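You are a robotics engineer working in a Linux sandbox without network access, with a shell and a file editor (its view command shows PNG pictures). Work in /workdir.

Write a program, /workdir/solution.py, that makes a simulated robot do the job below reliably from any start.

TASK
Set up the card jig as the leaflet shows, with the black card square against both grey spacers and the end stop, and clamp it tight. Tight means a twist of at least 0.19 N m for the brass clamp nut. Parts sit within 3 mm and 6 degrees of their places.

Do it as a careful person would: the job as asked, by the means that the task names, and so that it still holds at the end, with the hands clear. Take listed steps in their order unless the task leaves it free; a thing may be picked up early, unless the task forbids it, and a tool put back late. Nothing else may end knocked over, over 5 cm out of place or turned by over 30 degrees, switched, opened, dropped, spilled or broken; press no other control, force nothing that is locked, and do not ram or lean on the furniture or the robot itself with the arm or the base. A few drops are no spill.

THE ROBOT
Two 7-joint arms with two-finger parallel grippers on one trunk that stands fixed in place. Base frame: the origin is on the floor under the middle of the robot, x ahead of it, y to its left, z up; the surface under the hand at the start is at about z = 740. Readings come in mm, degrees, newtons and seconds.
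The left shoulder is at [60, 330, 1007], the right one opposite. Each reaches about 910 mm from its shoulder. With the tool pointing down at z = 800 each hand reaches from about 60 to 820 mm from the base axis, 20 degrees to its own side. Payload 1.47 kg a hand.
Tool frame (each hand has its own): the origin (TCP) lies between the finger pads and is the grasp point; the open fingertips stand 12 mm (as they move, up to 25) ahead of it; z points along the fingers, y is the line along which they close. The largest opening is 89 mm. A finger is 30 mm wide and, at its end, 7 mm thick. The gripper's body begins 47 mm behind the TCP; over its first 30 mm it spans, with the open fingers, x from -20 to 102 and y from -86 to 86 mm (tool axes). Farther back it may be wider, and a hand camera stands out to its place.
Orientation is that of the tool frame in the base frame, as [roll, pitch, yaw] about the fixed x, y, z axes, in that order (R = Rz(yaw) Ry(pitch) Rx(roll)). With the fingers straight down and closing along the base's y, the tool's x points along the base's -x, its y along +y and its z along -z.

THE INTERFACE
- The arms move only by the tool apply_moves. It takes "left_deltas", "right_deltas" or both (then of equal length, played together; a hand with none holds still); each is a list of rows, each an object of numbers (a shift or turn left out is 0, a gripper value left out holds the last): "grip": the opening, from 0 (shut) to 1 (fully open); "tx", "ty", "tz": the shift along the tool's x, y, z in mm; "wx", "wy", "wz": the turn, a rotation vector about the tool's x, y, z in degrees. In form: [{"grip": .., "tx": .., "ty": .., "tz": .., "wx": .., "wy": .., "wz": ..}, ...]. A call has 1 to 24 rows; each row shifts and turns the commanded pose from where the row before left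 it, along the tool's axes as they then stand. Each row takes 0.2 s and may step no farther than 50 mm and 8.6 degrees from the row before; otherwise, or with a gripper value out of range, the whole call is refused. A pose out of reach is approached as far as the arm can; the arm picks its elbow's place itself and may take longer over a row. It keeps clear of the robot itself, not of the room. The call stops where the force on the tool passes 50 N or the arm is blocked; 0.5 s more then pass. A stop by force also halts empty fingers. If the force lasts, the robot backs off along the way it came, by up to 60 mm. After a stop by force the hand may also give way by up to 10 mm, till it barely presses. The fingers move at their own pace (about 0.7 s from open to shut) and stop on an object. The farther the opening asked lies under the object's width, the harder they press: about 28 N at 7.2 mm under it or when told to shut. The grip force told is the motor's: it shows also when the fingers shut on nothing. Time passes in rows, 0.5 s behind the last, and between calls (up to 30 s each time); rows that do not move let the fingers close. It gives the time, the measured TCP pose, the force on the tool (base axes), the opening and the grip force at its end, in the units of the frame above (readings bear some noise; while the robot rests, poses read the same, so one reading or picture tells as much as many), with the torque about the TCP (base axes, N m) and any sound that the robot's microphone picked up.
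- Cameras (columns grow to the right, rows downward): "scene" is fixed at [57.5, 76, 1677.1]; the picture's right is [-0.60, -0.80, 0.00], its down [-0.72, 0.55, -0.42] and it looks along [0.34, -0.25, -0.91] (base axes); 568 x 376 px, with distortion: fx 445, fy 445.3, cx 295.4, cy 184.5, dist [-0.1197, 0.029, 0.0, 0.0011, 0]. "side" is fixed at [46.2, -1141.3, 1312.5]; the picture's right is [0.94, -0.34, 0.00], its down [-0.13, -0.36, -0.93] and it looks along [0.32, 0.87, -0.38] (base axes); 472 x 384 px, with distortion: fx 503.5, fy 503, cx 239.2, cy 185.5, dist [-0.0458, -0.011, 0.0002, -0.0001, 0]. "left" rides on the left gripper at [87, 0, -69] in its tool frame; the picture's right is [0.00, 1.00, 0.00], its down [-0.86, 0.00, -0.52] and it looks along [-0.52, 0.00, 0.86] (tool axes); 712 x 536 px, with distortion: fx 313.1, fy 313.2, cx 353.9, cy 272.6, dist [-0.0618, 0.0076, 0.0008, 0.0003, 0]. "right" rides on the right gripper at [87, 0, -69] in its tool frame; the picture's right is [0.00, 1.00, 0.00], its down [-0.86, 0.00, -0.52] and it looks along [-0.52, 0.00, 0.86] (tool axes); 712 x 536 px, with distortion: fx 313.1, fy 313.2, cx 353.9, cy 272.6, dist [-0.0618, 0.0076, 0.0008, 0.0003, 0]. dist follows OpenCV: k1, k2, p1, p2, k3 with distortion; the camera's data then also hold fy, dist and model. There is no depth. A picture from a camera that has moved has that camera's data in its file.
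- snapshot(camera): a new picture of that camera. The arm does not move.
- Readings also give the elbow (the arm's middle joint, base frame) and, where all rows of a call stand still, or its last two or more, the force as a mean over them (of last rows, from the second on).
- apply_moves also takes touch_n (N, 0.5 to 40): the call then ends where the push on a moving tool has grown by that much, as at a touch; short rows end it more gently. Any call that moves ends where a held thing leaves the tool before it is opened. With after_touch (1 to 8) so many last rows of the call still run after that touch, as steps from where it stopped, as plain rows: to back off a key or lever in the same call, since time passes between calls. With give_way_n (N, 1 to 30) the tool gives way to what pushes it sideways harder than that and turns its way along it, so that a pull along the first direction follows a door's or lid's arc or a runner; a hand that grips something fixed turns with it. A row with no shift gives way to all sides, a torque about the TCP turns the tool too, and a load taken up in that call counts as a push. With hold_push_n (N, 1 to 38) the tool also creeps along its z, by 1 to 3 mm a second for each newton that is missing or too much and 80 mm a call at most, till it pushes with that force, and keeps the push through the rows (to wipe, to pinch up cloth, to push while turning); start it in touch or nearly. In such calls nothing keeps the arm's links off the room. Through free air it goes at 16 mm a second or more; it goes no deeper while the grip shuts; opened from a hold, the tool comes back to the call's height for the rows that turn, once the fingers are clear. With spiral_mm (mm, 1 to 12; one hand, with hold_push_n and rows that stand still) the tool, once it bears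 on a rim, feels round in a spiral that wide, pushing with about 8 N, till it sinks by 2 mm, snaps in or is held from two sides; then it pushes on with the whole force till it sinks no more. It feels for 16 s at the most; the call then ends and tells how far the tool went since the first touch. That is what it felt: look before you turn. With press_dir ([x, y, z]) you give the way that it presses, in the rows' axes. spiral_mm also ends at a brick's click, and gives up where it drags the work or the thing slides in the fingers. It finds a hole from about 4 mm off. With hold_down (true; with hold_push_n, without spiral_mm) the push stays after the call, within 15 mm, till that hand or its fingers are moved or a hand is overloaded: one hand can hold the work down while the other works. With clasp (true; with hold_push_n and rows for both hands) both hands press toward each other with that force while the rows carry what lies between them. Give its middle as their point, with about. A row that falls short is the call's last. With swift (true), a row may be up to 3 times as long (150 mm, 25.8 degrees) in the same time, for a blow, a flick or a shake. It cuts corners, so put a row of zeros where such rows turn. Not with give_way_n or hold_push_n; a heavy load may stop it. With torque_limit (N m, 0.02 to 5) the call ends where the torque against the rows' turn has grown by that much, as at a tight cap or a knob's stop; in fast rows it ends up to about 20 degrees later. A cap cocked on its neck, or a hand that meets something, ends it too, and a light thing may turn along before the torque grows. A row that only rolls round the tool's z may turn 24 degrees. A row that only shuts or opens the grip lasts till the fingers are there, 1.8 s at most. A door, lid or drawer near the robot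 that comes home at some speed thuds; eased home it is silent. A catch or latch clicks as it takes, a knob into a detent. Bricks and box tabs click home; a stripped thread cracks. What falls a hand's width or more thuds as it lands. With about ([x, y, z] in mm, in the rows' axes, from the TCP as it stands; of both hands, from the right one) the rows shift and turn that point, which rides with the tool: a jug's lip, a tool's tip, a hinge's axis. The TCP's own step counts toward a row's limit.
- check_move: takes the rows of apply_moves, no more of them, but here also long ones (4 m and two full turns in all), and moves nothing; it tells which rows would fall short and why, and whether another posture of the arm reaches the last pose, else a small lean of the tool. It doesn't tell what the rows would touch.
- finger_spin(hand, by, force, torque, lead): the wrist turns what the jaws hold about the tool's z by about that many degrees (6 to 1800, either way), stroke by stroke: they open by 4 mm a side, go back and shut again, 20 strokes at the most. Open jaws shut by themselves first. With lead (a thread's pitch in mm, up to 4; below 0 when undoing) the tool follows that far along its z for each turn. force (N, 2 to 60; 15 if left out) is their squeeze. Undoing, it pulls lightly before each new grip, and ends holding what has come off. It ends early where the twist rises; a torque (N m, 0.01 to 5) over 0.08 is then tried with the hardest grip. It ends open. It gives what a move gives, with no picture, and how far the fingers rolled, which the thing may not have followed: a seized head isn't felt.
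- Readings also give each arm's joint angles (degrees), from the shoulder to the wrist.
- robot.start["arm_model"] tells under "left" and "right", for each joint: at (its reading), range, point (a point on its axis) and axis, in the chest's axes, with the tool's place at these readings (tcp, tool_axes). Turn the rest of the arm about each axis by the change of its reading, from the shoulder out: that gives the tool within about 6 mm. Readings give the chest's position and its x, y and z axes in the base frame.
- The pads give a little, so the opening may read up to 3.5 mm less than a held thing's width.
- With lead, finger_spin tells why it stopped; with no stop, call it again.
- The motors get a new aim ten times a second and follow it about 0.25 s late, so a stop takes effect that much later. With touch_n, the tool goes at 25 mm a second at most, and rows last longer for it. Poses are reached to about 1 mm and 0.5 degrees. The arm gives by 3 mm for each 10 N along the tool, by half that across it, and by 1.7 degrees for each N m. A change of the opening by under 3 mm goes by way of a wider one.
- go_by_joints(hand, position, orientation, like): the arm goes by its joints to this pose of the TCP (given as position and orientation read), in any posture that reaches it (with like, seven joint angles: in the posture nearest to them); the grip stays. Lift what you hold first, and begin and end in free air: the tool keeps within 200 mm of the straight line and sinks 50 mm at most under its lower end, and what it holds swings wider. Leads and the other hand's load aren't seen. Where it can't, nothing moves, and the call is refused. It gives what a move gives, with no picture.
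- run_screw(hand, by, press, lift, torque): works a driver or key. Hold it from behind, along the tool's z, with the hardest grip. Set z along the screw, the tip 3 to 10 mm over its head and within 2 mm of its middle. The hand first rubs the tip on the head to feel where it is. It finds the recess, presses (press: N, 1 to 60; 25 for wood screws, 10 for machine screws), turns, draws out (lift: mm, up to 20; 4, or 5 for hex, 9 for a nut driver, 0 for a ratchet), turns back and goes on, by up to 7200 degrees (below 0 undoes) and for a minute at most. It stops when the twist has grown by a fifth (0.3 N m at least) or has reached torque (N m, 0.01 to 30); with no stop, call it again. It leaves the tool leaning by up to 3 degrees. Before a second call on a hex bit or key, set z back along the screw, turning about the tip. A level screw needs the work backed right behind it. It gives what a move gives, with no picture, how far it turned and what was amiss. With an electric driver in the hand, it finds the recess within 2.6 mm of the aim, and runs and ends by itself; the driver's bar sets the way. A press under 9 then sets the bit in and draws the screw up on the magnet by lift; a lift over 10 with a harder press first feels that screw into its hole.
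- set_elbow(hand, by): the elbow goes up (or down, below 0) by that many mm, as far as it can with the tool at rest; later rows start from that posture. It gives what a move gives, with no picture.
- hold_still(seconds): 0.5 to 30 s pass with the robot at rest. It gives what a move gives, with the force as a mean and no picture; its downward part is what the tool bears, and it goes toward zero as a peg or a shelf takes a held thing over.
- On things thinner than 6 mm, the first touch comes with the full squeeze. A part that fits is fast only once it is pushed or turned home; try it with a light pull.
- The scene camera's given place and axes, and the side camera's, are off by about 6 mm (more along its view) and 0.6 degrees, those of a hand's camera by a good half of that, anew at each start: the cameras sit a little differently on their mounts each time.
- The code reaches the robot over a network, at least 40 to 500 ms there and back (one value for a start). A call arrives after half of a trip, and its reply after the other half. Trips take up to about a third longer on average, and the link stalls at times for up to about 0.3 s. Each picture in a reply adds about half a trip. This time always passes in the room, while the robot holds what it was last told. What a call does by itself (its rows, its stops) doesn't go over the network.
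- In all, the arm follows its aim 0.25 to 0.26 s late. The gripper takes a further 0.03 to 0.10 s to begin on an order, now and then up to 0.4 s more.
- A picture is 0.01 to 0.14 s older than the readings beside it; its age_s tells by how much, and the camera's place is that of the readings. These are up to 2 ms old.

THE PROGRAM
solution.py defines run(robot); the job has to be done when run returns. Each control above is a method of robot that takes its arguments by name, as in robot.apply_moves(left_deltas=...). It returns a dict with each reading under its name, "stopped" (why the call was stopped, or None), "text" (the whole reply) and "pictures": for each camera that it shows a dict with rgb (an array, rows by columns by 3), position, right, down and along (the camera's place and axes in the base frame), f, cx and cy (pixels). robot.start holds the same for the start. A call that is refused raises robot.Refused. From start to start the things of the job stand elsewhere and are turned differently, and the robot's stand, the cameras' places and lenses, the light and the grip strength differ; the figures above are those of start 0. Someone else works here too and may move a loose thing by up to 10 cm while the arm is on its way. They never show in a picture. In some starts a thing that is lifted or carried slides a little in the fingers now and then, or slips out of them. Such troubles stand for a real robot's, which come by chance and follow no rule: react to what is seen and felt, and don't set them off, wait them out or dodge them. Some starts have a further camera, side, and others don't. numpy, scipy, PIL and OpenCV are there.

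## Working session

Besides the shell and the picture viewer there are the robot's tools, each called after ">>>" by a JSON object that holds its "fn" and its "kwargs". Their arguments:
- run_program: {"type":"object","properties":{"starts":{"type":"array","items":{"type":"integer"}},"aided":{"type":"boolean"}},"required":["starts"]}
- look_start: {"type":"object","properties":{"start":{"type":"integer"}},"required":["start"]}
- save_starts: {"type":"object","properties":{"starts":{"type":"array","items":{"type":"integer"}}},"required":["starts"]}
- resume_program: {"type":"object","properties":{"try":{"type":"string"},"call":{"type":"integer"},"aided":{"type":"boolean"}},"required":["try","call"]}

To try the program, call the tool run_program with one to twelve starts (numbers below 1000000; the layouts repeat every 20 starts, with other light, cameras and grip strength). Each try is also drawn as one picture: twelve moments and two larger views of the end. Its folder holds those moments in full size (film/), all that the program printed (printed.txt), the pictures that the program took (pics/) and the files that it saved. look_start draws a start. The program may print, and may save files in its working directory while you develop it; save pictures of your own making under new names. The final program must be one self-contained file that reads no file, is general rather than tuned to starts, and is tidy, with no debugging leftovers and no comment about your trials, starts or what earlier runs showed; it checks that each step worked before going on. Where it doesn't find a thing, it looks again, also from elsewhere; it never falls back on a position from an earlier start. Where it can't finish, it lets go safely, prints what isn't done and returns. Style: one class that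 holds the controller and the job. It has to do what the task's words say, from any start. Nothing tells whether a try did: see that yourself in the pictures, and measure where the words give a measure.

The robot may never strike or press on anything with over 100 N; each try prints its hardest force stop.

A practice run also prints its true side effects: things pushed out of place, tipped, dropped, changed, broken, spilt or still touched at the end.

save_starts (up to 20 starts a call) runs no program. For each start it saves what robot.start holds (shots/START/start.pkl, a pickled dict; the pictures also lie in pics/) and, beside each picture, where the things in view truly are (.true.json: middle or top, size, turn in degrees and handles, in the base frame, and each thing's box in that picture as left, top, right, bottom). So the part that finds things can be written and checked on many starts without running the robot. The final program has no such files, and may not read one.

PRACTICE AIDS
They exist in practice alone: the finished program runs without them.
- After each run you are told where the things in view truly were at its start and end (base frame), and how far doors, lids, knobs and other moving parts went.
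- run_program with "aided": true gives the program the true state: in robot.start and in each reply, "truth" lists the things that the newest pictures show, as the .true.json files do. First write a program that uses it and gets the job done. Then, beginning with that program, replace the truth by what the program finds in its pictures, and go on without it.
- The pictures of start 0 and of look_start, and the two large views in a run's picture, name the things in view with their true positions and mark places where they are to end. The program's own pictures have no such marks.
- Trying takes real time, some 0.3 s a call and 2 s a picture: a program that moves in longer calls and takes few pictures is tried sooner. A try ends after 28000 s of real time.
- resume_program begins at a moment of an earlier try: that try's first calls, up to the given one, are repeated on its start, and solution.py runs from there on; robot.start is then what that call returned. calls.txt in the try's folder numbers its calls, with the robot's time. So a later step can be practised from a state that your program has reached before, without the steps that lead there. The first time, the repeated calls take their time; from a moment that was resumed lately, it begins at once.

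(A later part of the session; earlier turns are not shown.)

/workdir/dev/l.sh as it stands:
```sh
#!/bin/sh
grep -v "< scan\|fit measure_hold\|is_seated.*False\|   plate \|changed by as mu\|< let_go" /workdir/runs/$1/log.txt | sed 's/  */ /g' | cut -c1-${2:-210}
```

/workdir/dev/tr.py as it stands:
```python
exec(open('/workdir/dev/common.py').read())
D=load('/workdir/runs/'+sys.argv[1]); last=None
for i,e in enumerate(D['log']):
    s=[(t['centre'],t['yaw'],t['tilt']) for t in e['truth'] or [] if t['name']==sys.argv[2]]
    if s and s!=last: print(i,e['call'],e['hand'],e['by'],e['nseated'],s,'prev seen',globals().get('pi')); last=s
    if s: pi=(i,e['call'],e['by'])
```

View /workdir/dev/o.png

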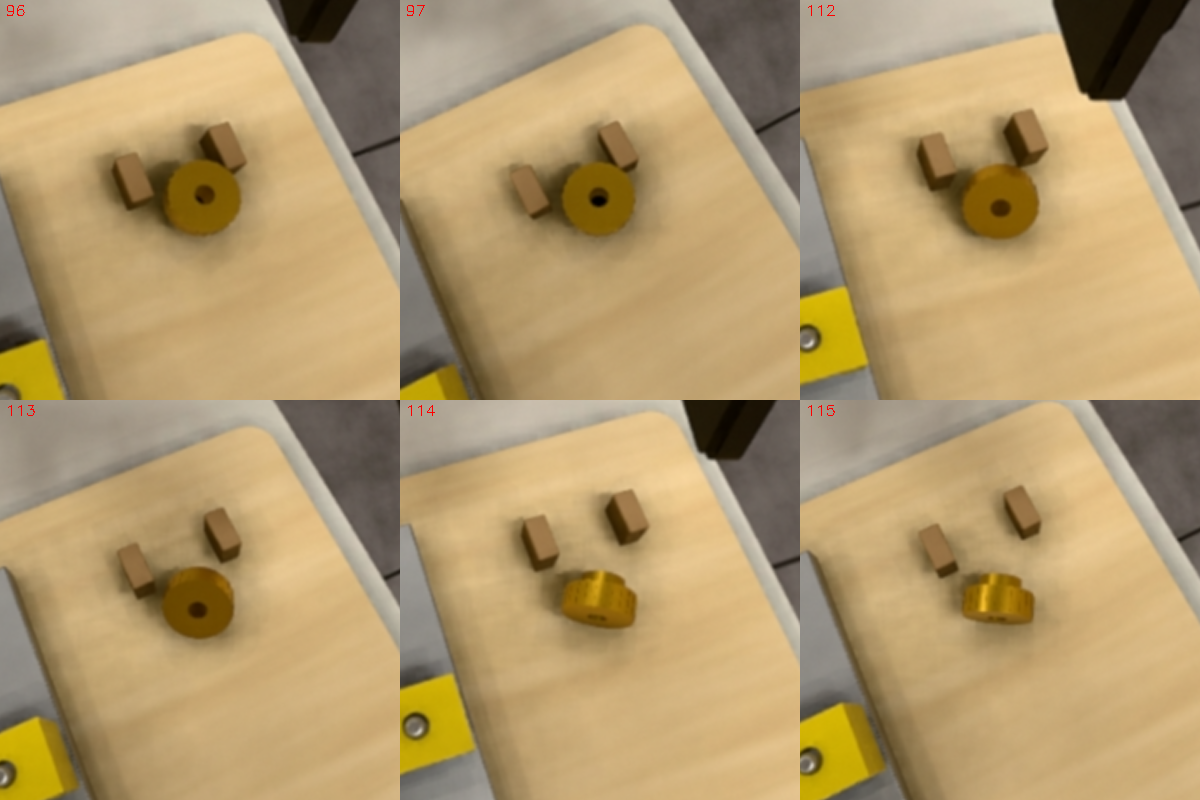

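```bash
cd /workdir && for s in 60 61 62 63 64 65 67 68 70 77 78 79; do echo "== $s: $(grep -c DROPPED runs/019_start$s/log.txt) drops; $(grep 'Not fin\|clamped' runs/019_start$s/log.txt | cut -c1-80)"; done; dev/l.sh 019_start79 200 | grep -v go_by | sed -n '/DROPPED end stop/,$p' | head -50
```

```text
== 60: 4 drops; Not finished: the end stop could not be put in its place. Still to do: end stop,
== 61: 5 drops; Not finished: the black card could not be put in its place. Still to do: black c
== 62: 4 drops; Not finished: the black card could not be put in its place. Still to do: black c
== 63: 2 drops; Not finished: the grey spacer was not found. Still to do: grey spacer, end stop,
== 64: 1 drops; Not finished: the riser block could not be put in its place. Still to do: riser 
== 65: 4 drops; Not finished: the end stop could not be put in its place. Still to do: end stop,
== 67: 1 drops; Not finished: the riser block was not found. Still to do: riser block, grey spac
== 68: 6 drops; The card is square and clamped tight.
== 70: 5 drops; Not finished: the brass nut was not found. Still to do: brass nut, clamping.
== 77: 6 drops; Not finished: the brass nut was not found. Still to do: brass nut, clamping.
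== 78: 5 drops; Not finished: the brass nut was not found. Still to do: brass nut, clamping.
== 79: 3 drops; Not finished: the end stop could not be put in its place. Still to do: end stop,
[412 c155] DROPPED end stop [ 27.4 -79.8 44.7 -0.3 0.3 4.5]
[413 c156] !! travel failed right [ 49.7 7.6 63.9 180. -0. -90. ] at [ 27.3 -79.8 74.6 179.7 0.3 4.6] (11.20, 16.00, 0.40, 120.00, -0.50, 44.40, 7.50) stretch 473.47 wrist 290.13
[413 c156] < push_on_pins -> False [ 27.3 -79.9 44.7 -0.3 0.3 4.6]
[413 c156] > give_up_hold
The end stop slipped out of the fingers.
[415 c158] < give_up_hold -> None
[434 c164] < inspect end stop [ 27.3 -79.9 10. ] -> ([ 36.3 -98.7 -3. 90. 0. -178.7], (view, view))
[434 c164] > rearrange end stop [ 36.3 -98.7 -3. 90. 0. -178.7]
[434 c164] < plan end stop [ 36.3 -98.7 -3. 90. 0. -178.7] -> {part=end stop hand=right room=7 held=[ -0. 0. 17.9 -100. 0. -90. ] across=48.00 cost=118.04 pinch=False target=[ -50. 140. 9. 18. 0. -150
[434 c164] < plan end stop [ 36.3 -98.7 -3. 90. 0. -178.7] -> {part=end stop hand=right room=7 held=[ -0. 0. 17.9 -90. 0. -90. ] across=48.00 cost=115.24 pinch=False target=[-50. 140. 0. 90. 0. -90.]}
[434 c164] > slide end stop [ 36.3 -98.7 -3. 90. 0. -178.7] [ 36.3 -98.7 -3. ] ([-14.5 -3.9 0. ])
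[468 c169] < slide -> None
[468 c169] < rearrange -> None
[497 c176] < inspect end stop [ 21.8 -102.6 -3. ] -> ([ 36.4 -98.8 -3. 90. 0. -178.6], (view, view))
[497 c176] > rearrange end stop [ 36.4 -98.8 -3. 90. 0. -178.6]
[497 c176] < plan end stop [ 36.4 -98.8 -3. 90. 0. -178.6] -> {part=end stop hand=right room=7 held=[ -0. 0. 17.9 -100. 0. -90. ] across=48.00 cost=118.00 pinch=False target=[ -50. 140. 9. 18. 0. -150
[497 c176] < plan end stop [ 36.4 -98.8 -3. 90. 0. -178.6] -> {part=end stop hand=right room=7 held=[ -0. 0. 17.9 -90. 0. -90. ] across=48.00 cost=115.20 pinch=False target=[-50. 140. 0. 90. 0. -90.]}
[497 c176] > slide end stop [ 36.4 -98.8 -3. 90. 0. -178.6] [ 36.4 -98.8 -3. ] ([-14.5 -3.9 0. ])
[535 c181] < slide -> None
[535 c181] < rearrange -> None
[562 c188] < inspect end stop [ 21.9 -102.7 -3. ] -> ([ 36.3 -98.7 -2.9 90. -0. -178.6], (view, view))
[562 c188] > rearrange end stop [ 36.3 -98.7 -2.9 90. -0. -178.6]
[562 c188] < plan end stop [ 36.3 -98.7 -2.9 90. -0. -178.6] -> {part=end stop hand=right room=7 held=[ -0. 0. 17.9 -100. 0. -90. ] across=48.00 cost=118.21 pinch=False target=[ -50. 140. 9. 18. 0. -1
[562 c188] < plan end stop [ 36.3 -98.7 -2.9 90. -0. -178.6] -> {part=end stop hand=right room=7 held=[ -0. 0. 17.9 -90. 0. -90. ] across=48.00 cost=115.29 pinch=False target=[-50. 140. 0. 90. 0. -90.
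[562 c188] > slide end stop [ 36.3 -98.7 -2.9 90. -0. -178.6] [ 36.3 -98.7 -2.9] ([-14.5 -3.9 0. ])
[600 c193] < slide -> None
[600 c193] < rearrange -> None
[627 c200] < inspect end stop [ 21.8 -102.6 -2.9] -> ([ 36.4 -98.2 -2.9 90. 0. 1.4], (view, view))
[627 c200] > rearrange end stop [ 36.4 -98.2 -2.9 90. 0. 1.4]
[627 c200] < plan end stop [ 36.4 -98.2 -2.9 90. 0. 1.4] -> {part=end stop hand=right room=7 held=[ -0. 0. 17.9 -74. 0. 90. ] across=48.00 cost=119.52 pinch=False target=[-50. 140. 9. 162. 0. 30.]}
[627 c200] < plan end stop [ 36.4 -98.2 -2.9 90. 0. 1.4] -> {part=end stop hand=right room=7 held=[ -0. 0. 17.9 -90. 0. 90. ] across=48.00 cost=117.01 pinch=False target=[-50. 140. 0. 90. 0. 90.]}
[627 c200] > slide end stop [ 36.4 -98.2 -2.9 90. 0. 1.4] [ 36.4 -98.2 -2.9] ([-14.5 -3.9 0. ])
[666 c205] < slide -> None
[666 c205] < rearrange -> None
[690 c212] < inspect end stop [ 21.9 -102. -2.9] -> ([ 36.2 -98.2 -2.9 90. 0. 1.3], (view, view))
[690 c212] > rearrange end stop [ 36.2 -98.2 -2.9 90. 0. 1.3]
[690 c212] < plan end stop [ 36.2 -98.2 -2.9 90. 0. 1.3] -> {part=end stop hand=right room=7 held=[ -0. 0. 17.9 -74. 0. 90. ] across=48.00 cost=119.24 pinch=False target=[-50. 140. 9. 162. 0. 30.]}
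[690 c212] < plan end stop [ 36.2 -98.2 -2.9 90. 0. 1.3] -> {part=end stop hand=right room=7 held=[ -0. 0. 17.9 -90. 0. 90. ] across=48.00 cost=116.73 pinch=False target=[-50. 140. 0. 90. 0. 90.]}
[690 c212] > slide end stop [ 36.2 -98.2 -2.9 90. 0. 1.3] [ 36.2 -98.2 -2.9] ([-14.5 -3.9 0. ])
[730 c217] < slide -> None
[730 c217] < rearrange -> None
[753 c225] < inspect end stop [ 21.7 -102.1 -2.9] -> ([ 36.2 -98.8 -2.9 90. -0. -178.6], (view, view))
[753 c225] > rearrange end stop [ 36.2 -98.8 -2.9 90. -0. -178.6]
[753 c225] < plan end stop [ 36.2 -98.8 -2.9 90. -0. -178.6] -> {part=end stop hand=right room=7 held=[ -0. 0. 17.9 -100. 0. -90. ] across=48.00 cost=118.45 pinch=False target=[ -50. 140. 9. 18. 0. -1
[753 c225] < plan end stop [ 36.2 -98.8 -2.9 90. -0. -178.6] -> {part=end stop hand=right room=7 held=[ -0. 0. 17.9 -90. 0. -90. ] across=48.00 cost=114.99 pinch=False target=[-50. 140. 0. 90. 0. -90.
[753 c225] > slide end stop [ 36.2 -98.8 -2.9 90. -0. -178.6] [ 36.2 -98.8 -2.9] ([-14.5 -3.9 0. ])
[784 c230] < slide -> None
[784 c230] < rearrange -> None
[807 c237] < inspect end stop [ 21.7 -102.7 -2.9] -> ([ 36. -98.7 -2.9 90. -0. -178.7], (view, view))
[807 c237] > rearrange end stop [ 36. -98.7 -2.9 90. -0. -178.7]
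```

```bash
cd /workdir && for s in 60 65; do echo "=== $s"; dev/l.sh 019_start$s 215 | grep -v go_by | sed -n '/DROPPED end stop/,$p' | head -30; done
```

```text
=== 60
[545 c195] DROPPED end stop [ 20.6 -101.1 30.2 -0.1 0.2 -58.7]
[546 c196] !! travel failed right [ 49.7 7.6 63.3 180. -0. -90. ] at [ 20.6 -101.3 59.6 -179.9 -0.2 121.3] (-21.10, 0.20, 32.60, 144.30, 0.10, 35.70, -109.80) stretch 381.78 wrist 294.44
[546 c196] < push_on_pins -> False [ 20.5 -101.2 30.3 -0.1 0.2 -58.7]
[546 c196] > give_up_hold
The end stop slipped out of the fingers.
[549 c198] < give_up_hold -> None
[574 c204] < inspect end stop [ 20.5 -101.2 -2. ] -> ([ 16.5 -130.7 -2.9 90. 0. 108.3], (view, view))
[574 c204] > rearrange end stop [ 16.5 -130.7 -2.9 90. 0. 108.3]
[574 c204] < plan end stop [ 16.5 -130.7 -2.9 90. 0. 108.3] -> {part=end stop hand=right room=7 held=[ -0. 0. 17.9 -100. 0. -90. ] across=48.00 cost=127.80 pinch=False target=[ -50. 140. 9. 18. 0. -150.]}
[574 c204] < plan end stop [ 16.5 -130.7 -2.9 90. 0. 108.3] -> {part=end stop hand=right room=3.50 held=[ -0. 0. 20. -90. 0. 0.] across=20.00 cost=115.73 pinch=False target=[-50. 140. 0. 90. 0. 180.]}
[574 c204] > slide end stop [ 16.5 -130.7 -2.9 90. 0. 108.3] [ 16.5 -130.7 -2.9] ([-14.5 3.9 0. ])
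[613 c209] < slide -> None
[613 c209] < rearrange -> None
[644 c216] < inspect end stop [ 2. -126.8 -2.9] -> ([ 16.3 -130.6 -2.9 90. 0. 108.3], (view, view))
[644 c216] > rearrange end stop [ 16.3 -130.6 -2.9 90. 0. 108.3]
[644 c216] < plan end stop [ 16.3 -130.6 -2.9 90. 0. 108.3] -> {part=end stop hand=right room=7 held=[ -0. 0. 17.9 -100. 0. -90. ] across=48.00 cost=127.14 pinch=False target=[ -50. 140. 9. 18. 0. -150.]}
[644 c216] < plan end stop [ 16.3 -130.6 -2.9 90. 0. 108.3] -> {part=end stop hand=right room=3.50 held=[ -0. 0. 20. -90. 0. 0.] across=20.00 cost=115.12 pinch=False target=[-50. 140. 0. 90. 0. 180.]}
[644 c216] > slide end stop [ 16.3 -130.6 -2.9 90. 0. 108.3] [ 16.3 -130.6 -2.9] ([-14.5 3.9 0. ])
[677 c221] < slide -> None
[677 c221] < rearrange -> None
[704 c228] < inspect end stop [ 1.8 -126.8 -2.9] -> ([ 16.2 -130.5 -2.9 90. 0. 108. ], (view, view))
[704 c228] > rearrange end stop [ 16.2 -130.5 -2.9 90. 0. 108. ]
[704 c228] < plan end stop [ 16.2 -130.5 -2.9 90. 0. 108. ] -> {part=end stop hand=right room=7 held=[ -0. 0. 17.9 -100. 0. -90. ] across=48.00 cost=127.09 pinch=False target=[ -50. 140. 9. 18. 0. -150.]}
[704 c228] < plan end stop [ 16.2 -130.5 -2.9 90. 0. 108. ] -> {part=end stop hand=right room=3.50 held=[ -0. 0. 20. -90. 0. 0.] across=20.00 cost=114.70 pinch=False target=[-50. 140. 0. 90. 0. 180.]}
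[704 c228] > slide end stop [ 16.2 -130.5 -2.9 90. 0. 108. ] [ 16.2 -130.5 -2.9] ([-14.5 3.9 0. ])
[739 c233] < slide -> None
[739 c233] < rearrange -> None
[762 c240] < inspect end stop [ 1.7 -126.7 -2.9] -> ([ 16. -130.4 -2.9 90. 0. 108.1], (view, view))
[762 c240] > rearrange end stop [ 16. -130.4 -2.9 90. 0. 108.1]
[762 c240] < plan end stop [ 16. -130.4 -2.9 90. 0. 108.1] -> {part=end stop hand=right room=7 held=[ -0. 0. 17.9 -100. 0. -90. ] across=48.00 cost=127.05 pinch=False target=[ -50. 140. 9. 18. 0. -150.]}
=== 65
[493 c187] DROPPED end stop [ 17.2 -95.9 55.8 0.1 -0.2 52.1]
[495 c188] !! travel failed right [ 49.7 7.4 62.4 -180. -0.2 -90. ] at [ 17.3 -96. 84.1 -179.9 -0.4 52.1] (2.30, 6.70, 29.30, 132.20, -4.50, 41.70, -17.40) stretch 461.06 wrist 309.15
[495 c188] < push_on_pins -> False [ 17.2 -96. 55.7 0.1 -0.2 52.1]
[495 c188] > give_up_hold
The end stop slipped out of the fingers.
[497 c190] < give_up_hold -> None
[515 c196] < inspect end stop [ 17.2 -96. -2. ] -> ([ 28.8 -114.6 -2.9 90. -0. 66.5], (view, view))
[515 c196] > rearrange end stop [ 28.8 -114.6 -2.9 90. -0. 66.5]
[515 c196] < plan end stop [ 28.8 -114.6 -2.9 90. -0. 66.5] -> {part=end stop hand=right room=7 held=[ -0. 0. 20.4 -100. 0. -90. ] across=48.00 cost=133.57 pinch=False target=[ -50. 140. 9. 18. 0. -150.]}
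[515 c196] < plan end stop [ 28.8 -114.6 -2.9 90. -0. 66.5] -> {part=end stop hand=right room=7 held=[ -0. 0. 20. -90. 0. -180.] across=20.00 cost=126.76 pinch=False target=[ -50. -140. 0. 90. 0. 0.]}
[515 c196] > slide end stop [ 28.8 -114.6 -2.9 90. -0. 66.5] [ 28.8 -114.6 -2.9] ([-26. -15. 0.])
[550 c201] < slide -> None
[550 c201] < rearrange -> None
[573 c207] < inspect end stop [ 2.8 -129.6 -2.9] -> ([ 28.2 -114.6 -3. 90. -0. 66.7], (view, view))
[573 c207] > rearrange end stop [ 28.2 -114.6 -3. 90. -0. 66.7]
[573 c207] < plan end stop [ 28.2 -114.6 -3. 90. -0. 66.7] -> {part=end stop hand=right room=7 held=[ -0. 0. 20.4 -100. 0. -90. ] across=48.00 cost=133.65 pinch=False target=[ -50. 140. 9. 18. 0. -150.]}
[573 c207] < plan end stop [ 28.2 -114.6 -3. 90. -0. 66.7] -> {part=end stop hand=right room=7 held=[ -0. 0. 20. -90. 0. -180.] across=20.00 cost=125.22 pinch=False target=[ -50. -140. 0. 90. 0. 0.]}
[573 c207] > slide end stop [ 28.2 -114.6 -3. 90. -0. 66.7] [ 28.2 -114.6 -3. ] ([-26. -15. 0.])
[608 c212] < slide -> None
[608 c212] < rearrange -> None
[630 c218] < inspect end stop [ 2.2 -129.6 -3. ] -> ([ 28.1 -114.5 -2.9 90. -0. 66.8], (view, view))
[630 c218] > rearrange end stop [ 28.1 -114.5 -2.9 90. -0. 66.8]
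[630 c218] < plan end stop [ 28.1 -114.5 -2.9 90. -0. 66.8] -> {part=end stop hand=right room=7 held=[ -0. 0. 20.4 -100. 0. -90. ] across=48.00 cost=133.59 pinch=False target=[ -50. 140. 9. 18. 0. -150.]}
[630 c218] < plan end stop [ 28.1 -114.5 -2.9 90. -0. 66.8] -> {part=end stop hand=right room=7 held=[ -0. 0. 20. -90. 0. -180.] across=20.00 cost=125.09 pinch=False target=[ -50. -140. 0. 90. 0. 0.]}
[630 c218] > slide end stop [ 28.1 -114.5 -2.9 90. -0. 66.8] [ 28.1 -114.5 -2.9] ([-26. -15. 0.])
[666 c223] < slide -> None
[666 c223] < rearrange -> None
[688 c229] < inspect end stop [ 2.1 -129.5 -2.9] -> ([ 27.9 -114.7 -2.9 90. -0. 66.7], (view, view))
[688 c229] > rearrange end stop [ 27.9 -114.7 -2.9 90. -0. 66.7]
[688 c229] < plan end stop [ 27.9 -114.7 -2.9 90. -0. 66.7] -> {part=end stop hand=right room=7 held=[ -0. 0. 17.9 -106. 0. -90. ] across=48.00 cost=133.42 pinch=False target=[ -50. 140. 9. 18. 0. -120.]}
```

```bash
cd /workdir && for s in 61; do echo "=== $s"; dev/l.sh 019_start$s 215 | grep -v go_by | sed -n '/DROPPED black card/,$p' | head -36; done; echo; echo == 62;  dev/l.sh 019_start62 215 | grep -v go_by | grep -n "DROPPED\|force\|card" | head -30
```

```text
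=== 61
[893 c311] DROPPED black card [ 8.6 42.3 50.3 0. -0.3 -0. ]
[894 c312] !! travel failed right [ -3.9 0.6 48.1 -180. -0.4 180. ] at [ 8.5 42.8 68.8 180. -0.2 180. ] (-11.90, 33.30, 47.50, 108.10, -30.60, 52.40, -129.60) stretch 441.40 wrist 26.61
[894 c312] < lay_card -> False [ 8.5 42.8 50.1 0. -0.2 -0. ]
[894 c312] > give_up_hold
The black card slipped out of the fingers.
[897 c314] < give_up_hold -> None
[917 c320] < inspect black card [ 8.5 42.8 0.4] -> None
[959 c329] < inspect black card [ 20.2 100. -5.4] -> ([ 19.8 99.6 -4.8 15.8 0.4 179.9], (view, view))
[959 c329] < plan black card [ 19.8 99.6 -4.8 15.8 0.4 179.9] -> {part=black card hand=right room=7 held=[ -0. 0. 18.8 180. 0. -0. ] across=54.00 cost=136.07 pinch=False target=[ -4. 0.6 17.4 0. 0. 180. ]}
[959 c329] > rearrange black card [ 19.8 99.6 -4.8 15.8 0.4 179.9]
[959 c329] > slide black card [ 19.8 99.6 -4.8 15.8 0.4 179.9] [19.8 99.6 -4.8] ([15. 0. 0.])
 call 333 apply_moves ['_send2', 'move', 'slide'] {'stopped': 'stopped in row 8 (right hand): the force on the tool passed its limit ', 'stops so far': '1, the hardest at 50 N'} F [-0.8, -0.6, 0.7] w 0.0
 call 334 apply_moves ['_send2', 'move', 'shift'] {'stops so far': '1, the hardest at 50 N'} F [-0.3, -0.1, 0.4] w 0.0
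[983 c334] < slide -> None
[983 c334] < rearrange -> None
 call 335 apply_moves ['_send2', 'move', 'travel'] {'stops so far': '1, the hardest at 50 N'} F [-0.9, -0.2, 0.7] w 88.8
 call 336 hold_still ['inspect', 'g', 'locate'] {'stops so far': '1, the hardest at 50 N'} F [-0.7, 0.1, 0.5] w 88.8
 call 338 apply_moves ['_send2', 'move', 'travel'] {'stops so far': '1, the hardest at 50 N'} F [-0.2, -0.2, 1.1] w 88.8
 call 339 hold_still ['inspect', 'g', 'locate'] {'stops so far': '1, the hardest at 50 N'} F [-0.1, -0.3, -0.9] w 88.8
[999 c340] < inspect black card [34.8 99.6 -4.8] -> ([ 21.1 103.3 -4.6 -14.8 0.2 1.1], (view, view))
[999 c340] < plan black card [ 21.1 103.3 -4.6 -14.8 0.2 1.1] -> {part=black card hand=right room=7 held=[ -0. 0. 18.8 180. 0. 180. ] across=54.00 cost=133.56 pinch=False target=[-4. 0.6 17.4 0. 0. -0. ]}
[999 c340] > rearrange black card [ 21.1 103.3 -4.6 -14.8 0.2 1.1]
[999 c340] > slide black card [ 21.1 103.3 -4.6 -14.8 0.2 1.1] [ 21.1 103.3 -4.6] ([14.5 -3.9 0. ])
 call 341 apply_moves ['_send2', 'move', 'travel'] {'stops so far': '1, the hardest at 50 N'} F [-0.6, 0.6, -0.1] w 0.2
 call 342 apply_moves ['_send2', 'move', 'travel'] {'stops so far': '1, the hardest at 50 N'} F [0.6, 0.4, -1.0] w 0.2
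 call 344 apply_moves ['_send2', 'move', 'slide'] {'stops so far': '1, the hardest at 50 N'} F [-2.3, 0.8, 4.7] w 0.2
 call 345 apply_moves ['_send2', 'move', 'shift'] {'stops so far': '1, the hardest at 50 N'} F [-0.4, 1.2, -0.4] w 0.2
[1023 c345] < slide -> None
[1023 c345] < rearrange -> None
 call 346 apply_moves ['_send2', 'move', 'shift'] {'stops so far': '1, the hardest at 50 N'} F [0.6, 0.1, -0.8] w 0.2
 call 347 apply_moves ['_send2', 'move', 'travel'] {'stops so far': '1, the hardest at 50 N'} F [-0.2, -0.7, -0.2] w 88.5
 call 348 hold_still ['inspect', 'g', 'locate'] {'stops so far': '1, the hardest at 50 N'} F [-0.4, 0.2, -0.4] w 88.5
 call 350 apply_moves ['_send2', 'move', 'travel'] {'stops so far': '1, the hardest at 50 N'} F [-1.0, 0.6, -0.6] w 88.5
 call 351 hold_still ['inspect', 'g', 'locate'] {'stops so far': '1, the hardest at 50 N'} F [0.1, 0.5, 0.4] w 88.5
[1039 c352] < inspect black card [35.6 99.4 -4.6] -> ([ 22.2 102.8 -11.5 -0. -0. -0.1], (view, view))
[1039 c352] < plan black card [ 22.2 102.8 -11.5 -0. -0. -0.1] -> {part=black card hand=right room=7 held=[ -0. 0. 18.8 180. 0. 180. ] across=54.00 cost=163.32 pinch=False target=[-4. 0.6 17.4 0. 0. -0. ]}

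== 62
8:[189 c57] DROPPED riser block [105.9 119.4 34.9 8.2 -2.6 146.3]
27:[301 c97] DROPPED grey spacer [47.9 86.7 37.8 -0.2 0.1 60. ]
47:[441 c146] DROPPED grey spacer [125.9 328.4 37. 0.1 0.1 -53. ]
66:[581 c190] DROPPED end stop [ 14.1 -112.3 47.4 -0.2 -0.3 145.6]
81:[687 c225] < inspect black card [ 87. 105.5 -7.6] -> ([ 86.3 105.5 -4.2 15.3 11.2 47. ], (view, view))
82:[687 c225] < plan black card [ 86.3 105.5 -4.2 15.3 11.2 47. ] -> {part=black card hand=left room=7 held=[ -0. 0. 18.8 180. 0. 180. ] across=54.00 cost=125.62 pinch=False target=[-3.5 1. 17.4 0. 0. 0. ]}
83:[687 c225] > rearrange black card [ 86.3 105.5 -4.2 15.3 11.2 47. ]
84:[687 c225] > slide black card [ 86.3 105.5 -4.2 15.3 11.2 47. ] [ 86.3 105.5 -4.2] ([15. 0. 0.])
87:[723 c235] < inspect black card [101.3 105.5 -4.2] -> ([ 93.7 104.7 -7.3 6.3 12.6 49.4], (view, view))
88:[723 c235] < plan black card [ 93.7 104.7 -7.3 6.3 12.6 49.4] -> {part=black card hand=left room=7 held=[-24. 0. 18.8 180. 0. 180. ] across=54.00 cost=128.70 pinch=False target=[-3.5 1. 17.4 0. 0. 0. ]}
89:[723 c235] > rearrange black card [ 93.7 104.7 -7.3 6.3 12.6 49.4]
90:[723 c235] > slide black card [ 93.7 104.7 -7.3 6.3 12.6 49.4] [ 93.7 104.7 -7.3] ([13. 7.5 0. ])
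93:[767 c246] < inspect black card [106.7 112.2 -7.3] -> ([ 95.6 105.4 -7.4 5.8 12.5 49.5], (view, view))
94:[767 c246] < plan black card [ 95.6 105.4 -7.4 5.8 12.5 49.5] -> {part=black card hand=left room=7 held=[-24. 0. 18.8 180. 0. 180. ] across=54.00 cost=128.71 pinch=False target=[-3.5 1. 17.4 0. 0. 0. ]}
95:[767 c246] > rearrange black card [ 95.6 105.4 -7.4 5.8 12.5 49.5]
96:[767 c246] > slide black card [ 95.6 105.4 -7.4 5.8 12.5 49.5] [ 95.6 105.4 -7.4] ([10.6 10.6 0. ])
99:[802 c257] < inspect black card [106.2 116. -7.4] -> ([ 96.7 105.8 -7.8 5.2 12.5 49.3], (view, view))
100:[802 c257] < plan black card [ 96.7 105.8 -7.8 5.2 12.5 49.3] -> {part=black card hand=left room=7 held=[-24. 0. 18.8 180. 0. 180. ] across=54.00 cost=128.71 pinch=False target=[-3.5 1. 17.4 0. 0. 0. ]}
101:[802 c257] > rearrange black card [ 96.7 105.8 -7.8 5.2 12.5 49.3]
102:[802 c257] > slide black card [ 96.7 105.8 -7.8 5.2 12.5 49.3] [ 96.7 105.8 -7.8] ([10.6 10.6 0. ])
105:[840 c268] < inspect black card [107.3 116.4 -7.8] -> ([ 97.6 106. -7.8 5.4 12.5 49.3], (view, view))
106:[840 c268] < plan black card [ 97.6 106. -7.8 5.4 12.5 49.3] -> {part=black card hand=left room=7 held=[-24. 0. 18.8 180. 0. 180. ] across=54.00 cost=128.71 pinch=False target=[-3.5 1. 17.4 0. 0. 0. ]}
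107:[840 c268] > rearrange black card [ 97.6 106. -7.8 5.4 12.5 49.3]
108:[840 c268] > slide black card [ 97.6 106. -7.8 5.4 12.5 49.3] [ 97.6 106. -7.8] ([10.6 10.6 0. ])
111:[877 c279] < inspect black card [108.2 116.7 -7.8] -> ([ 98.2 106.3 -8.2 4.5 12.2 49.2], (view, view))
112:[877 c279] < plan black card [ 98.2 106.3 -8.2 4.5 12.2 49.2] -> {part=black card hand=left room=7 held=[-24. 0. 18.8 180. 0. 180. ] across=54.00 cost=128.71 pinch=False target=[-3.5 1. 17.4 0. 0. 0. ]}
113:[877 c279] > rearrange black card [ 98.2 106.3 -8.2 4.5 12.2 49.2]
114:[877 c279] > slide black card [ 98.2 106.3 -8.2 4.5 12.2 49.2] [ 98.2 106.3 -8.2] ([10.6 10.6 0. ])
117:[910 c291] < inspect black card [108.8 116.9 -8.2] -> ([ 99.3 106.7 -8.3 -4.4 -12.3 -130.9], (view, view))
118:[910 c291] < plan black card [ 99.3 106.7 -8.3 -4.4 -12.3 -130.9] -> {part=black card hand=left room=7 held=[-24. 0. 18.8 180. 0. -0. ] across=54.00 cost=130.25 pinch=False target=[ -3.5 1. 17.4 0. 0. 180. ]}
```

```bash
cd /workdir && for s in 63 64 67; do echo "=== $s"; dev/l.sh 019_start$s 200 | grep -v "go_by\|stops so far" | tac | sed '/DROPPED/q' | tac | head -22; done; for s in 70 78; do echo "=== $s"; dev/l.sh 019_start$s 200 | grep -v go_by | sed -n '/DROPPED brass/,$p' | head -12; done
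```

```text
=== 63
[274 c106] DROPPED grey spacer [ 52.6 103.4 30.8 0. 0.1 53.5]
[275 c107] !! travel failed left [ 25.4 49.1 54.8 180. 0.1 -105.2] at [ 52.6 103. 55.9 -179.9 -0.1 -126.8] (19.20, 12.10, 18.10, 130.30, -5.90, 38.20, -85.20) stretch 401.21 wrist 119.26
[275 c107] < push_on_pins -> False [ 52.7 103.1 31.1 -0.1 0.2 53.4]
[275 c107] > give_up_hold
The grey spacer slipped out of the fingers.
[278 c109] < give_up_hold -> None
[294 c115] < inspect grey spacer [ 52.7 103.1 -4. ] -> None
[340 c124] < inspect grey spacer [129.4 287.6 -10.1] -> ([129.2 288. -12. -0. 0. -1.5], (view, view))
[340 c124] < plan grey spacer [129.2 288. -12. -0. 0. -1.5] -> {part=grey spacer hand=left room=7 held=[ -0. -0. 22.7 -180. 0. -165. ] across=29.00 cost=4.27 pinch=False target=[25.5 49.3 8. 0. 0. 60.
[355 c126] fit take grey spacer [129.6 287.7 -11.9 0. -0. -2.1] 0.82 moved [ 0.1 -0. 0. 0. -0. -0. ] pic 29
[360 c129] < take -> True held [ 0.3 0. 23.2 180. -0.1 -165.2] w 28.70
[365 c132] < measure_hold -> True [ 0.5 0.1 22.7 -180. -0.1 -165.2] pic 30
[370 c134] < push_on_pins -> True [26.1 49.2 8.3 0. -0. 60. ]
[373 c137] fit place grey spacer [26. 48.9 8.4 0. -0.1 60. ] 0.88 moved [-0.3 -0.1 0.4 -0. -0.1 -0. ] pic 31
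[373 c137] < is_seated step grey spacer [26. 48.9 8.4 0. -0.1 60. ] -> True
The grey spacer is in its place.
Not finished: the grey spacer was not found. Still to do: grey spacer, end stop, black card, toe clamp, brass nut, clamping.
[522 c166] end; real 1774.41 cpu 306.11 pictures 40
SUMMARY seated 2 plate [0. 0. 0. 0. 0. 0.]
=== 64
[146 c49] DROPPED riser block [-29.2 114.2 27.8 0.2 0.1 154.9]
[147 c50] !! travel failed left [ -2.5 7.4 40.5 180. -0.1 90. ] at [ -29.5 114.4 44.4 -179.9 -0.3 -115.2] (24.50, 15.40, 27.70, 129.70, -11.50, 36.90, -54.80) stretch 491.69 wrist 326.64
[147 c50] < push_on_pins -> False [-29.5 114.3 27.9 0.2 0.1 154.8]
[147 c50] > give_up_hold
The riser block slipped out of the fingers.
[150 c52] < give_up_hold -> None
[165 c58] < inspect riser block [-29.5 114.3 -6. ] -> ([-24.8 126.9 -5.9 -0. -0. 123.8], (view, view))
[165 c58] < plan riser block [-24.8 126.9 -5.9 -0. -0. 123.8] -> {part=riser block hand=left room=7 held=[ 0. 0. 20.9 180. 0. -0. ] across=48.00 cost=127.49 pinch=False target=[ -2.5 7.5 6. 0. 0. 180.
[165 c58] > rearrange riser block [-24.8 126.9 -5.9 -0. -0. 123.8]
[165 c58] < plan riser block [-24.8 126.9 -5.9 -0. -0. 123.8] -> {part=riser block hand=left room=7 held=[ 0. 0. 17.9 180. 0. 90. ] across=72.00 cost=123.04 pinch=False target=[-50. 140. -3. 0. 0. 90.
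[165 c58] > slide riser block [-24.8 126.9 -5.9 -0. -0. 123.8] [-24.8 126.9 -5.9] ([-26. 15. 0.])
[192 c64] < slide -> None
[192 c64] < rearrange -> None
[203 c70] < inspect riser block [-50.8 141.9 -5.9] -> ([-25.1 126.9 -5.9 -0. 0. 123.8], (view, view))
[203 c70] < plan riser block [-25.1 126.9 -5.9 -0. 0. 123.8] -> {part=riser block hand=left room=7 held=[ 0. 0. 20.9 180. 0. -0. ] across=48.00 cost=127.35 pinch=False target=[ -2.5 7.5 6. 0. 0. 180. 
[203 c70] > rearrange riser block [-25.1 126.9 -5.9 -0. 0. 123.8]
[203 c70] < plan riser block [-25.1 126.9 -5.9 -0. 0. 123.8] -> {part=riser block hand=left room=7 held=[ 0. 0. 17.9 180. 0. 90. ] across=72.00 cost=122.93 pinch=False target=[-50. 140. -3. 0. 0. 90.]
[203 c70] > slide riser block [-25.1 126.9 -5.9 -0. 0. 123.8] [-25.1 126.9 -5.9] ([-26. 15. 0.])
[230 c76] < slide -> None
[230 c76] < rearrange -> None
[242 c82] < inspect riser block [-51.1 141.9 -5.9] -> ([-25.2 127. -5.7 -0. 0. 123.9], (view, view))
[242 c82] < plan riser block [-25.2 127. -5.7 -0. 0. 123.9] -> {part=riser block hand=left room=7 held=[ 0. 0. 20.9 180. 0. -0. ] across=48.00 cost=126.94 pinch=False target=[ -2.5 7.5 6. 0. 0. 180. ]
=== 67
[84 c30] DROPPED riser block [-4.6 6.8 29. 0.1 0. 0. ]
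[86 c31] !! travel failed right [ -2.3 7.5 44.5 -180. -0.2 -180. ] at [ -4.2 6.6 49.5 179.9 -0.1 -180. ] (6.30, 11.20, 18.20, 132.60, -5.60, 36.90, -151.30) stretch 378.00 wrist 24.54
[86 c31] < push_on_pins -> False [-4.4 6.7 29. 0.1 -0.1 0. ]
[86 c31] > give_up_hold
The riser block slipped out of the fingers.
[89 c33] < give_up_hold -> None
[108 c39] < inspect riser block [-4.4 6.7 6. ] -> ([-17.6 46.2 15.7 -0.3 15.4 4.8], (view, view))
[108 c39] < plan riser block [-17.6 46.2 15.7 -0.3 15.4 4.8] -> {part=riser block hand=right room=7 held=[ 0. 0. 20.9 180. 0. 180. ] across=48.00 cost=0.01 pinch=False target=[-2.5 7.5 6. 0. 0. 0. ]}
[121 c41] fit take riser block [-17.3 46.1 16. -0.5 15.4 4.6] 0.95 moved [ 0.2 0. 0. 0.1 0. -0.2] pic 10
[130 c46] < take -> True held [ 0.6 0. 21. -180. 0.1 -180. ] w 48.00
[135 c50] < measure_hold -> True [ 0.6 -0.3 21.7 -179.8 0.5 -180. ] pic 11
 call 58 apply_moves ['_send2', 'push_on_pins', 'g'] {'the right tool went since the first touch': [-3.2, -1.6, -1.1]} F [-2.7, -1.3, 12.6] w 48.0
[163 c58] < push_on_pins -> True [-5.5 6.1 4.7 0.3 -0. -0.9]
[167 c61] fit place riser block [-5.5 6.2 6.2 0.2 -0. -0.8] 0.99 moved [ 0. 0.1 0.2 -0. 0. 0. ] pic 12
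[191 c68] < inspect riser block [-5.5 6.2 6.2] -> None
[283 c83] < inspect riser block [-5.2 6.5 5.3] -> None
[344 c103] calibrate ([ 1.7 0.1 -5. 0.2 0.1 -0.2], [-2.1 -0.8 0.1 0. 0. 0.1], 1.00)
[402 c114] < inspect riser block [-3.4 7.3 6.3] -> None
[469 c126] < inspect riser block [-5.4 6.5 5.8] -> None
[540 c138] < inspect riser block [-4.2 6.1 7.2] -> None
Not finished: the riser block was not found. Still to do: riser block, grey spacer, grey spacer, end stop, black card, toe clamp, brass nut, clamping.
[623 c152] end; real 2182.01 cpu 388.29 pictures 41
=== 70
[954 c356] DROPPED brass nut [-14. -28.9 48.9 0.1 0.1 52.9]
[955 c357] !! travel failed left [ -2.1 -41.8 74.3 180. 0.1 -120. ] at [ -13.8 -28.3 72. 179.9 0. -127.2] (12.90, 34.40, 38.60, 101.20, -26.00, 53.70, -64.70) stretch 518.53 wrist 105.81
[955 c357] < push_on_pins -> False [-14.3 -28.9 48.8 0.1 0.1 52.8]
[955 c357] > give_up_hold
The brass nut slipped out of the fingers.
[958 c359] < give_up_hold -> None
[973 c367] < inspect brass nut [-14.3 -28.9 7. ] -> None
[1000 c376] < inspect brass nut [-53.9 11.7 11.9] -> ([-54. 11.8 10.8 64.4 -1.4 -83.7], (view, view))
[1000 c376] > rearrange brass nut [-54. 11.8 10.8 64.4 -1.4 -83.7]
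[1000 c376] < plan brass nut [-54. 11.8 10.8 64.4 -1.4 -83.7] -> {part=brass nut hand=right room=7 held=[ -0. 0. 19.9 -106. 0. -90. ] across=24.00 cost=122.17 pinch=False target=[ -50. 140. 9. 18. 0. 
[1000 c376] < plan brass nut [-54. 11.8 10.8 64.4 -1.4 -83.7] -> {part=brass nut hand=right room=3.50 held=[ 0. 0. 19.9 -90. 0. -90. ] across=24.00 cost=122.67 pinch=False target=[ -50. -140. 3. 90. 0
[1000 c376] > slide brass nut [-54. 11.8 10.8 64.4 -1.4 -83.7] [-54. 11.8 10.8] ([-15. 0. 0.])
=== 78
[990 c296] DROPPED brass nut [ 58.1 -136.5 34.2 0.1 -0.2 -71.4]
[992 c297] !! travel failed right [ -1.7 -41.2 74.3 180. 0.2 -120. ] at [ 57.9 -137.9 57.1 179.8 0.4 93.8] (-12.60, 22.30, 18.30, 115.60, -10.50, 43.50, -81.90) stretch 411.24 wrist 316.53
[992 c297] < push_on_pins -> False [ 57.9 -136.4 33.8 0.1 -0.2 -71.3]
[992 c297] > give_up_hold
The brass nut slipped out of the fingers.
[995 c299] < give_up_hold -> None
[1008 c305] < inspect brass nut [ 57.9 -136.4 -5. ] -> ([ 58.8 -146.1 -0.3 60.6 -9.1 167.9], (view, view))
[1008 c305] > rearrange brass nut [ 58.8 -146.1 -0.3 60.6 -9.1 167.9]
[1008 c305] < plan brass nut [ 58.8 -146.1 -0.3 60.6 -9.1 167.9] -> {part=brass nut hand=right room=7 held=[ -0. 0. 19.9 -106. 0. -90. ] across=24.00 cost=123.81 pinch=False target=[ -50. 140. 9. 18. 
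[1008 c305] < plan brass nut [ 58.8 -146.1 -0.3 60.6 -9.1 167.9] -> {part=brass nut hand=right room=7 held=[ 0. 0. 19.9 -90. 0. 90. ] across=24.00 cost=126.88 pinch=False target=[-50. 140. 3. 90. 0. 9
[1008 c305] > slide brass nut [ 58.8 -146.1 -0.3 60.6 -9.1 167.9] [ 58.8 -146.1 -0.3] ([30. 0. 0.])
[1039 c311] < slide -> None
```

```bash
cd /workdir && python dev/tr.py 019_start63 'grey spacer' | cut -c1-220 | tail -8;  python dev/tr.py 019_start64 'riser block' | cut -c1-200 | tail -8; python dev/tr.py 019_start67 'riser block' | cut -c1-200 | tail; python dev/tr.py 019_start70 'brass clamp nut' | cut -c1-200 | tail;  python dev/tr.py 019_start78 'brass clamp nut' | cut -c1-200 | tail; python dev/tr.py 019_start62 'metal card' | cut -c1-200 | head -5
```

```text
0 5 right ['look_at', 'ready', 'run', 'run'] 0 [([503.0, 243.0, 748.0], -10.0, 0), ([500.0, 195.0, 748.0], -1.0, 0)] prev seen None
24 112 left ['look_at', 'inspect', 'g', 'locate'] 1 [([502.0, 237.0, 748.0], -10.0, 0), ([496.0, 115.0, 754.0], 85.0, 90)] prev seen (23, 100, ['take', 'g', 'place', 'run'])
30 132 left ['carry', 'line_up', 'push_on_pins', 'g'] 1 [([398.0, -1.0, 791.0], 52.0, 1), ([496.0, 115.0, 754.0], 85.0, 90)] prev seen (29, 126, ['take', 'g', 'place', 'run'])
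31 137 left ['place', 'run', 'run', '<module>'] 1 [([399.0, -1.0, 768.0], 52.0, 0), ([496.0, 115.0, 754.0], 85.0, 90)] prev seen (30, 132, ['carry', 'line_up', 'push_on_pins', 'g'])
0 5 right ['look_at', 'ready', 'run', 'run'] 0 [([339.0, -8.0, 754.0], -170.0, 0)] prev seen None
13 55 left ['look_at', 'inspect', 'g', 'locate'] 0 [([348.0, -24.0, 754.0], -146.0, 0)] prev seen (12, 43, ['take', 'g', 'place', 'run'])
15 67 left ['look_at', 'inspect', 'g', 'locate'] 0 [([348.0, -23.0, 754.0], -146.0, 0)] prev seen (14, 58, ['look_at', 'inspect', 'g', 'locate'])
21 103 left ['look_at', 'inspect', 'g', 'locate'] 0 [([347.0, -23.0, 754.0], -146.0, 0)] prev seen (20, 94, ['look_at', 'inspect', 'g', 'locate'])
0 5 right ['look_at', 'ready', 'run', 'run'] 0 [([409.0, -3.0, 754.0], -88.0, 0)] prev seen None
8 36 right ['look_at', 'inspect', 'g', 'locate'] 0 [([455.0, -104.0, 775.0], -85.0, 15)] prev seen (7, 25, ['take', 'g', 'place', 'run'])
11 50 right ['carry', 'line_up', 'push_on_pins', 'g'] 0 [([471.0, -144.0, 783.0], -90.0, 0)] prev seen (10, 41, ['take', 'g', 'place', 'run'])
12 61 right ['place', 'run', 'run', '<module>'] 0 [([467.0, -144.0, 766.0], -91.0, 0)] prev seen (11, 50, ['carry', 'line_up', 'push_on_pins', 'g'])
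0 6 right ['look_at', 'ready', 'run', 'run'] 0 [([378.0, 18.0, 755.0], -176.0, 0)] prev seen None
74 364 right ['look_at', 'inspect', 'g', 'locate'] 6 [([419.0, -39.0, 771.0], -137.0, 64)] prev seen (73, 351, ['take', 'g', 'place', 'run'])
79 383 right ['look_at', 'inspect', 'g', 'locate'] 6 [([411.0, -39.0, 771.0], -84.0, 90)] prev seen (78, 376, ['look_at', 'inspect', 'g', 'locate'])
82 399 right ['look_at', 'inspect', 'g', 'locate'] 6 [([419.0, -42.0, 771.0], 152.0, 65)] prev seen (81, 388, ['take', 'g', 'rearrange', 'g'])
84 409 right ['look_at', 'inspect', 'g', 'locate'] 6 [([412.0, -41.0, 771.0], 98.0, 90)] prev seen (83, 402, ['look_at', 'inspect', 'g', 'locate'])
87 421 right ['carry', 'set_down', 'rearrange', 'g'] 6 [([422.0, 89.0, 779.0], 102.0, 17)] prev seen (86, 414, ['take', 'g', 'rearrange', 'g'])
88 429 left ['look_at', 'inspect', 'g', 'locate'] 6 [([431.0, 74.0, 759.0], 30.0, 90)] prev seen (87, 421, ['carry', 'set_down', 'rearrange', 'g'])
0 5 right ['look_at', 'ready', 'run', 'run'] 0 [([600.0, -319.0, 755.0], 99.0, 0)] prev seen None
67 302 right ['look_at', 'inspect', 'g', 'locate'] 6 [([582.0, -296.0, 759.0], 15.0, 61)] prev seen (66, 291, ['take', 'g', 'place', 'run'])
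69 315 right ['look_at', 'inspect', 'g', 'locate'] 6 [([594.0, -295.0, 759.0], 157.0, 90)] prev seen (68, 305, ['look_at', 'inspect', 'g', 'locate'])
0 5 right ['look_at', 'ready', 'run', 'run'] 0 [([414.0, 94.0, 762.0], -91.0, 3)] prev seen None
7 28 left ['look_at', 'ready', 'locate', 'place'] 0 [([414.0, 94.0, 762.0], -91.0, 3), ([618.0, 240.0, 740.0], -90.0, 0), ([619.0, 241.0, 742.0], -90.0, 0), ([619.0, 241.0, 741.0], -91.0, 0)] prev see
8 31 left ['look_at', 'ready', 'locate', 'place'] 0 [([414.0, 94.0, 762.0], -91.0, 3)] prev seen (7, 28, ['look_at', 'ready', 'locate', 'place'])
9 34 left ['look_at', 'ready', 'locate', 'place'] 0 [([414.0, 94.0, 762.0], -91.0, 3), ([618.0, 240.0, 740.0], -90.0, 0), ([619.0, 241.0, 742.0], -90.0, 0)] prev seen (8, 31, ['look_at', 'ready', 'loc
10 37 left ['look_at', 'ready', 'locate', 'place'] 0 [([414.0, 94.0, 762.0], -91.0, 3), ([618.0, 240.0, 740.0], -90.0, 0), ([619.0, 241.0, 741.0], -91.0, 0)] prev seen (9, 34, ['look_at', 'ready', 'lo
```

```bash
cd /workdir && for f in runs/0{08,09,10,11,12,13}_*/log.txt; do n=$(grep -c "slipped" $f); if [ $n -gt 0 ]; then echo "== $f"; grep -B5 -A3 "slipped" $f | grep -v "fit \|scan\|plate" | sed 's/  */ /g' | cut -c1-260; fi; done 2>/dev/null | head -90
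```

```text
== runs/012_start43/log.txt
[180 c100] < take -> True held [ 0.1 0. 22.2 180. -0.1 -165. ] w 28.90
 call 102 apply_moves ['move', 'travel', '_travel2'] {'stopped': 'stopped in row 9 (left hand): the held thing left the tool; the comman'} F [0.8, -0.5, 1.3] w 0.0
[185 c102] !! travel failed left [-30.5 49.3 52.2 180. 0.1 105. ] at [ 95.8 236.3 52.8 -179.6 0. -108.2] (6.90, 7.80, 12.40, 136.40, -2.90, 35.60, -86.50) stretch 362.21 wrist 334.66
[185 c102] < push_on_pins -> False [ 95.9 236.1 30.6 -0.4 -0. 56.8]
[185 c102] > give_up_hold
The grey spacer slipped out of the fingers.
[188 c104] < let_go -> [ 95.9 236.1 30.6 -0.4 -0. 56.8]
[188 c104] < give_up_hold -> None
== runs/012_start47/log.txt
[258 c132] < take -> True held [ 0.6 0. 29.4 180. 0.1 180. ] w 17.90
 call 134 apply_moves ['move', 'travel', '_travel2'] {'stopped': 'stopped in row 14 (right hand): the held thing left the tool; the comm'} F [0.3, 0.8, 0.7] w 0.0
[263 c134] !! travel failed right [ 49.7 6.9 63.4 -180. -0.1 90. ] at [ 46.7 -2.8 84.2 -179.8 -0.3 98.7] (-23.20, 19.40, 46.10, 120.90, -18.60, 47.00, -64.50) stretch 426.81 wrist 111.92
[263 c134] < push_on_pins -> False [ 46.5 -2.1 54.8 -0.2 0.2 -81.3]
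[263 c134] > give_up_hold
The end stop slipped out of the fingers.
[266 c136] < let_go -> [ 46.5 -2.1 54.8 -0.2 0.2 -81.3]
[266 c136] < give_up_hold -> None
== runs/012_start51/log.txt
[95 c50] < take -> True held [ 0.3 0. 21.1 -180. 0. 0. ] w 48.20
 call 51 apply_moves ['move', 'shift', 'rise'] {'stopped': 'stopped in row 4 (left hand): the held thing left the tool; the comman'} F [-0.1, 0.1, 0.1] w 0.0
[97 c51] !! travel failed left [ -2.2 7.5 45.1 180. 0. -180. ] at [ 124.1 88.8 51.8 -179.8 -6.6 173.2] (-1.20, 33.00, 31.00, 102.60, -16.80, 55.90, -149.80) stretch 410.34 wrist 41.97
[97 c51] < push_on_pins -> False [121.3 89. 30.8 0.2 -6.6 173.2]
[97 c51] > give_up_hold
The riser block slipped out of the fingers.
[100 c53] < let_go -> [121.3 89. 30.8 0.2 -6.6 173.2]
[100 c53] < give_up_hold -> None
--
[422 c235] < take -> True held [ 0.8 0. 22.8 180. -0. -179.9] w 22.70
 call 237 apply_moves ['move', 'travel', '_travel2'] {'stopped': 'stopped in row 2 (right hand): the held thing left the tool; the comma'} F [0.3, -1.2, -0.8] w 0.0
[425 c237] !! travel failed right [ -2.1 -41.8 73.8 -180. 0. -119.9] at [-103.3 20.7 60.1 -179.9 0. 179.4] (26.20, 8.30, 27.20, 135.00, -6.30, 37.90, -121.40) stretch 392.17 wrist 338.46
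[425 c237] < push_on_pins -> False [-104.1 20.7 37.3 -0.1 0. -0.6]
[425 c237] > give_up_hold
The brass nut slipped out of the fingers.
[428 c239] < let_go -> [-104.1 20.7 37.3 -0.1 0. -0.6]
[428 c239] < give_up_hold -> None
== runs/013_start58/log.txt
[376 c154] < take -> True held [ -0. 0. 18.4 180. 0.1 180. ] w 53.90
 call 157 apply_moves ['move', 'travel', '_travel2'] {'stopped': 'stopped in row 3 (right hand): the held thing left the tool; the comma'} F [-0.8, -0.4, -0.3] w 0.3
[383 c157] !! travel failed right [ -3.5 2.5 47.8 180. -0.1 180. ] at [ -3.8 4.3 47.8 179.9 -0.1 -179.8] (-30.40, 30.70, 54.90, 120.50, -35.00, 46.40, -134.20) stretch 420.62 wrist 21.45
[383 c157] < lay_card -> False [-3.8 4.3 29.3 0.1 0. 0.2]
[383 c157] > give_up_hold
The black card slipped out of the fingers.
[386 c159] < let_go -> [-3.8 4.3 29.3 0.1 0. 0.2]
[386 c159] < give_up_hold -> None
== runs/013_start59/log.txt
[305 c155] < take -> True held [ 1.1 0. 18.5 180. -0.2 -180. ] w 54.10
 call 158 apply_moves ['move', 'travel', '_travel2'] {'stopped': 'stopped in row 1 (right hand): the held thing left the tool; the comma'} F [-0.6, 0.1, 0.6] w 0.0
[310 c158] !! travel failed right [ -2.5 2.5 47.9 180. 0.2 -180. ] at [ -2.3 3.6 70.6 -179.9 -0.1 179.6] (-20.00, 21.40, 43.60, 120.70, -20.60, 45.50, -143.30) stretch 420.57 wrist 21.62
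[310 c158] < lay_card -> False [-3.5 3.5 52.1 -0.1 0.3 -0.4]
[310 c158] > give_up_hold
The black card slipped out of the fingers.
[313 c160] < let_go -> [-3.5 3.5 52.1 -0.1 0.3 -0.4]
[313 c160] < give_up_hold -> None
```

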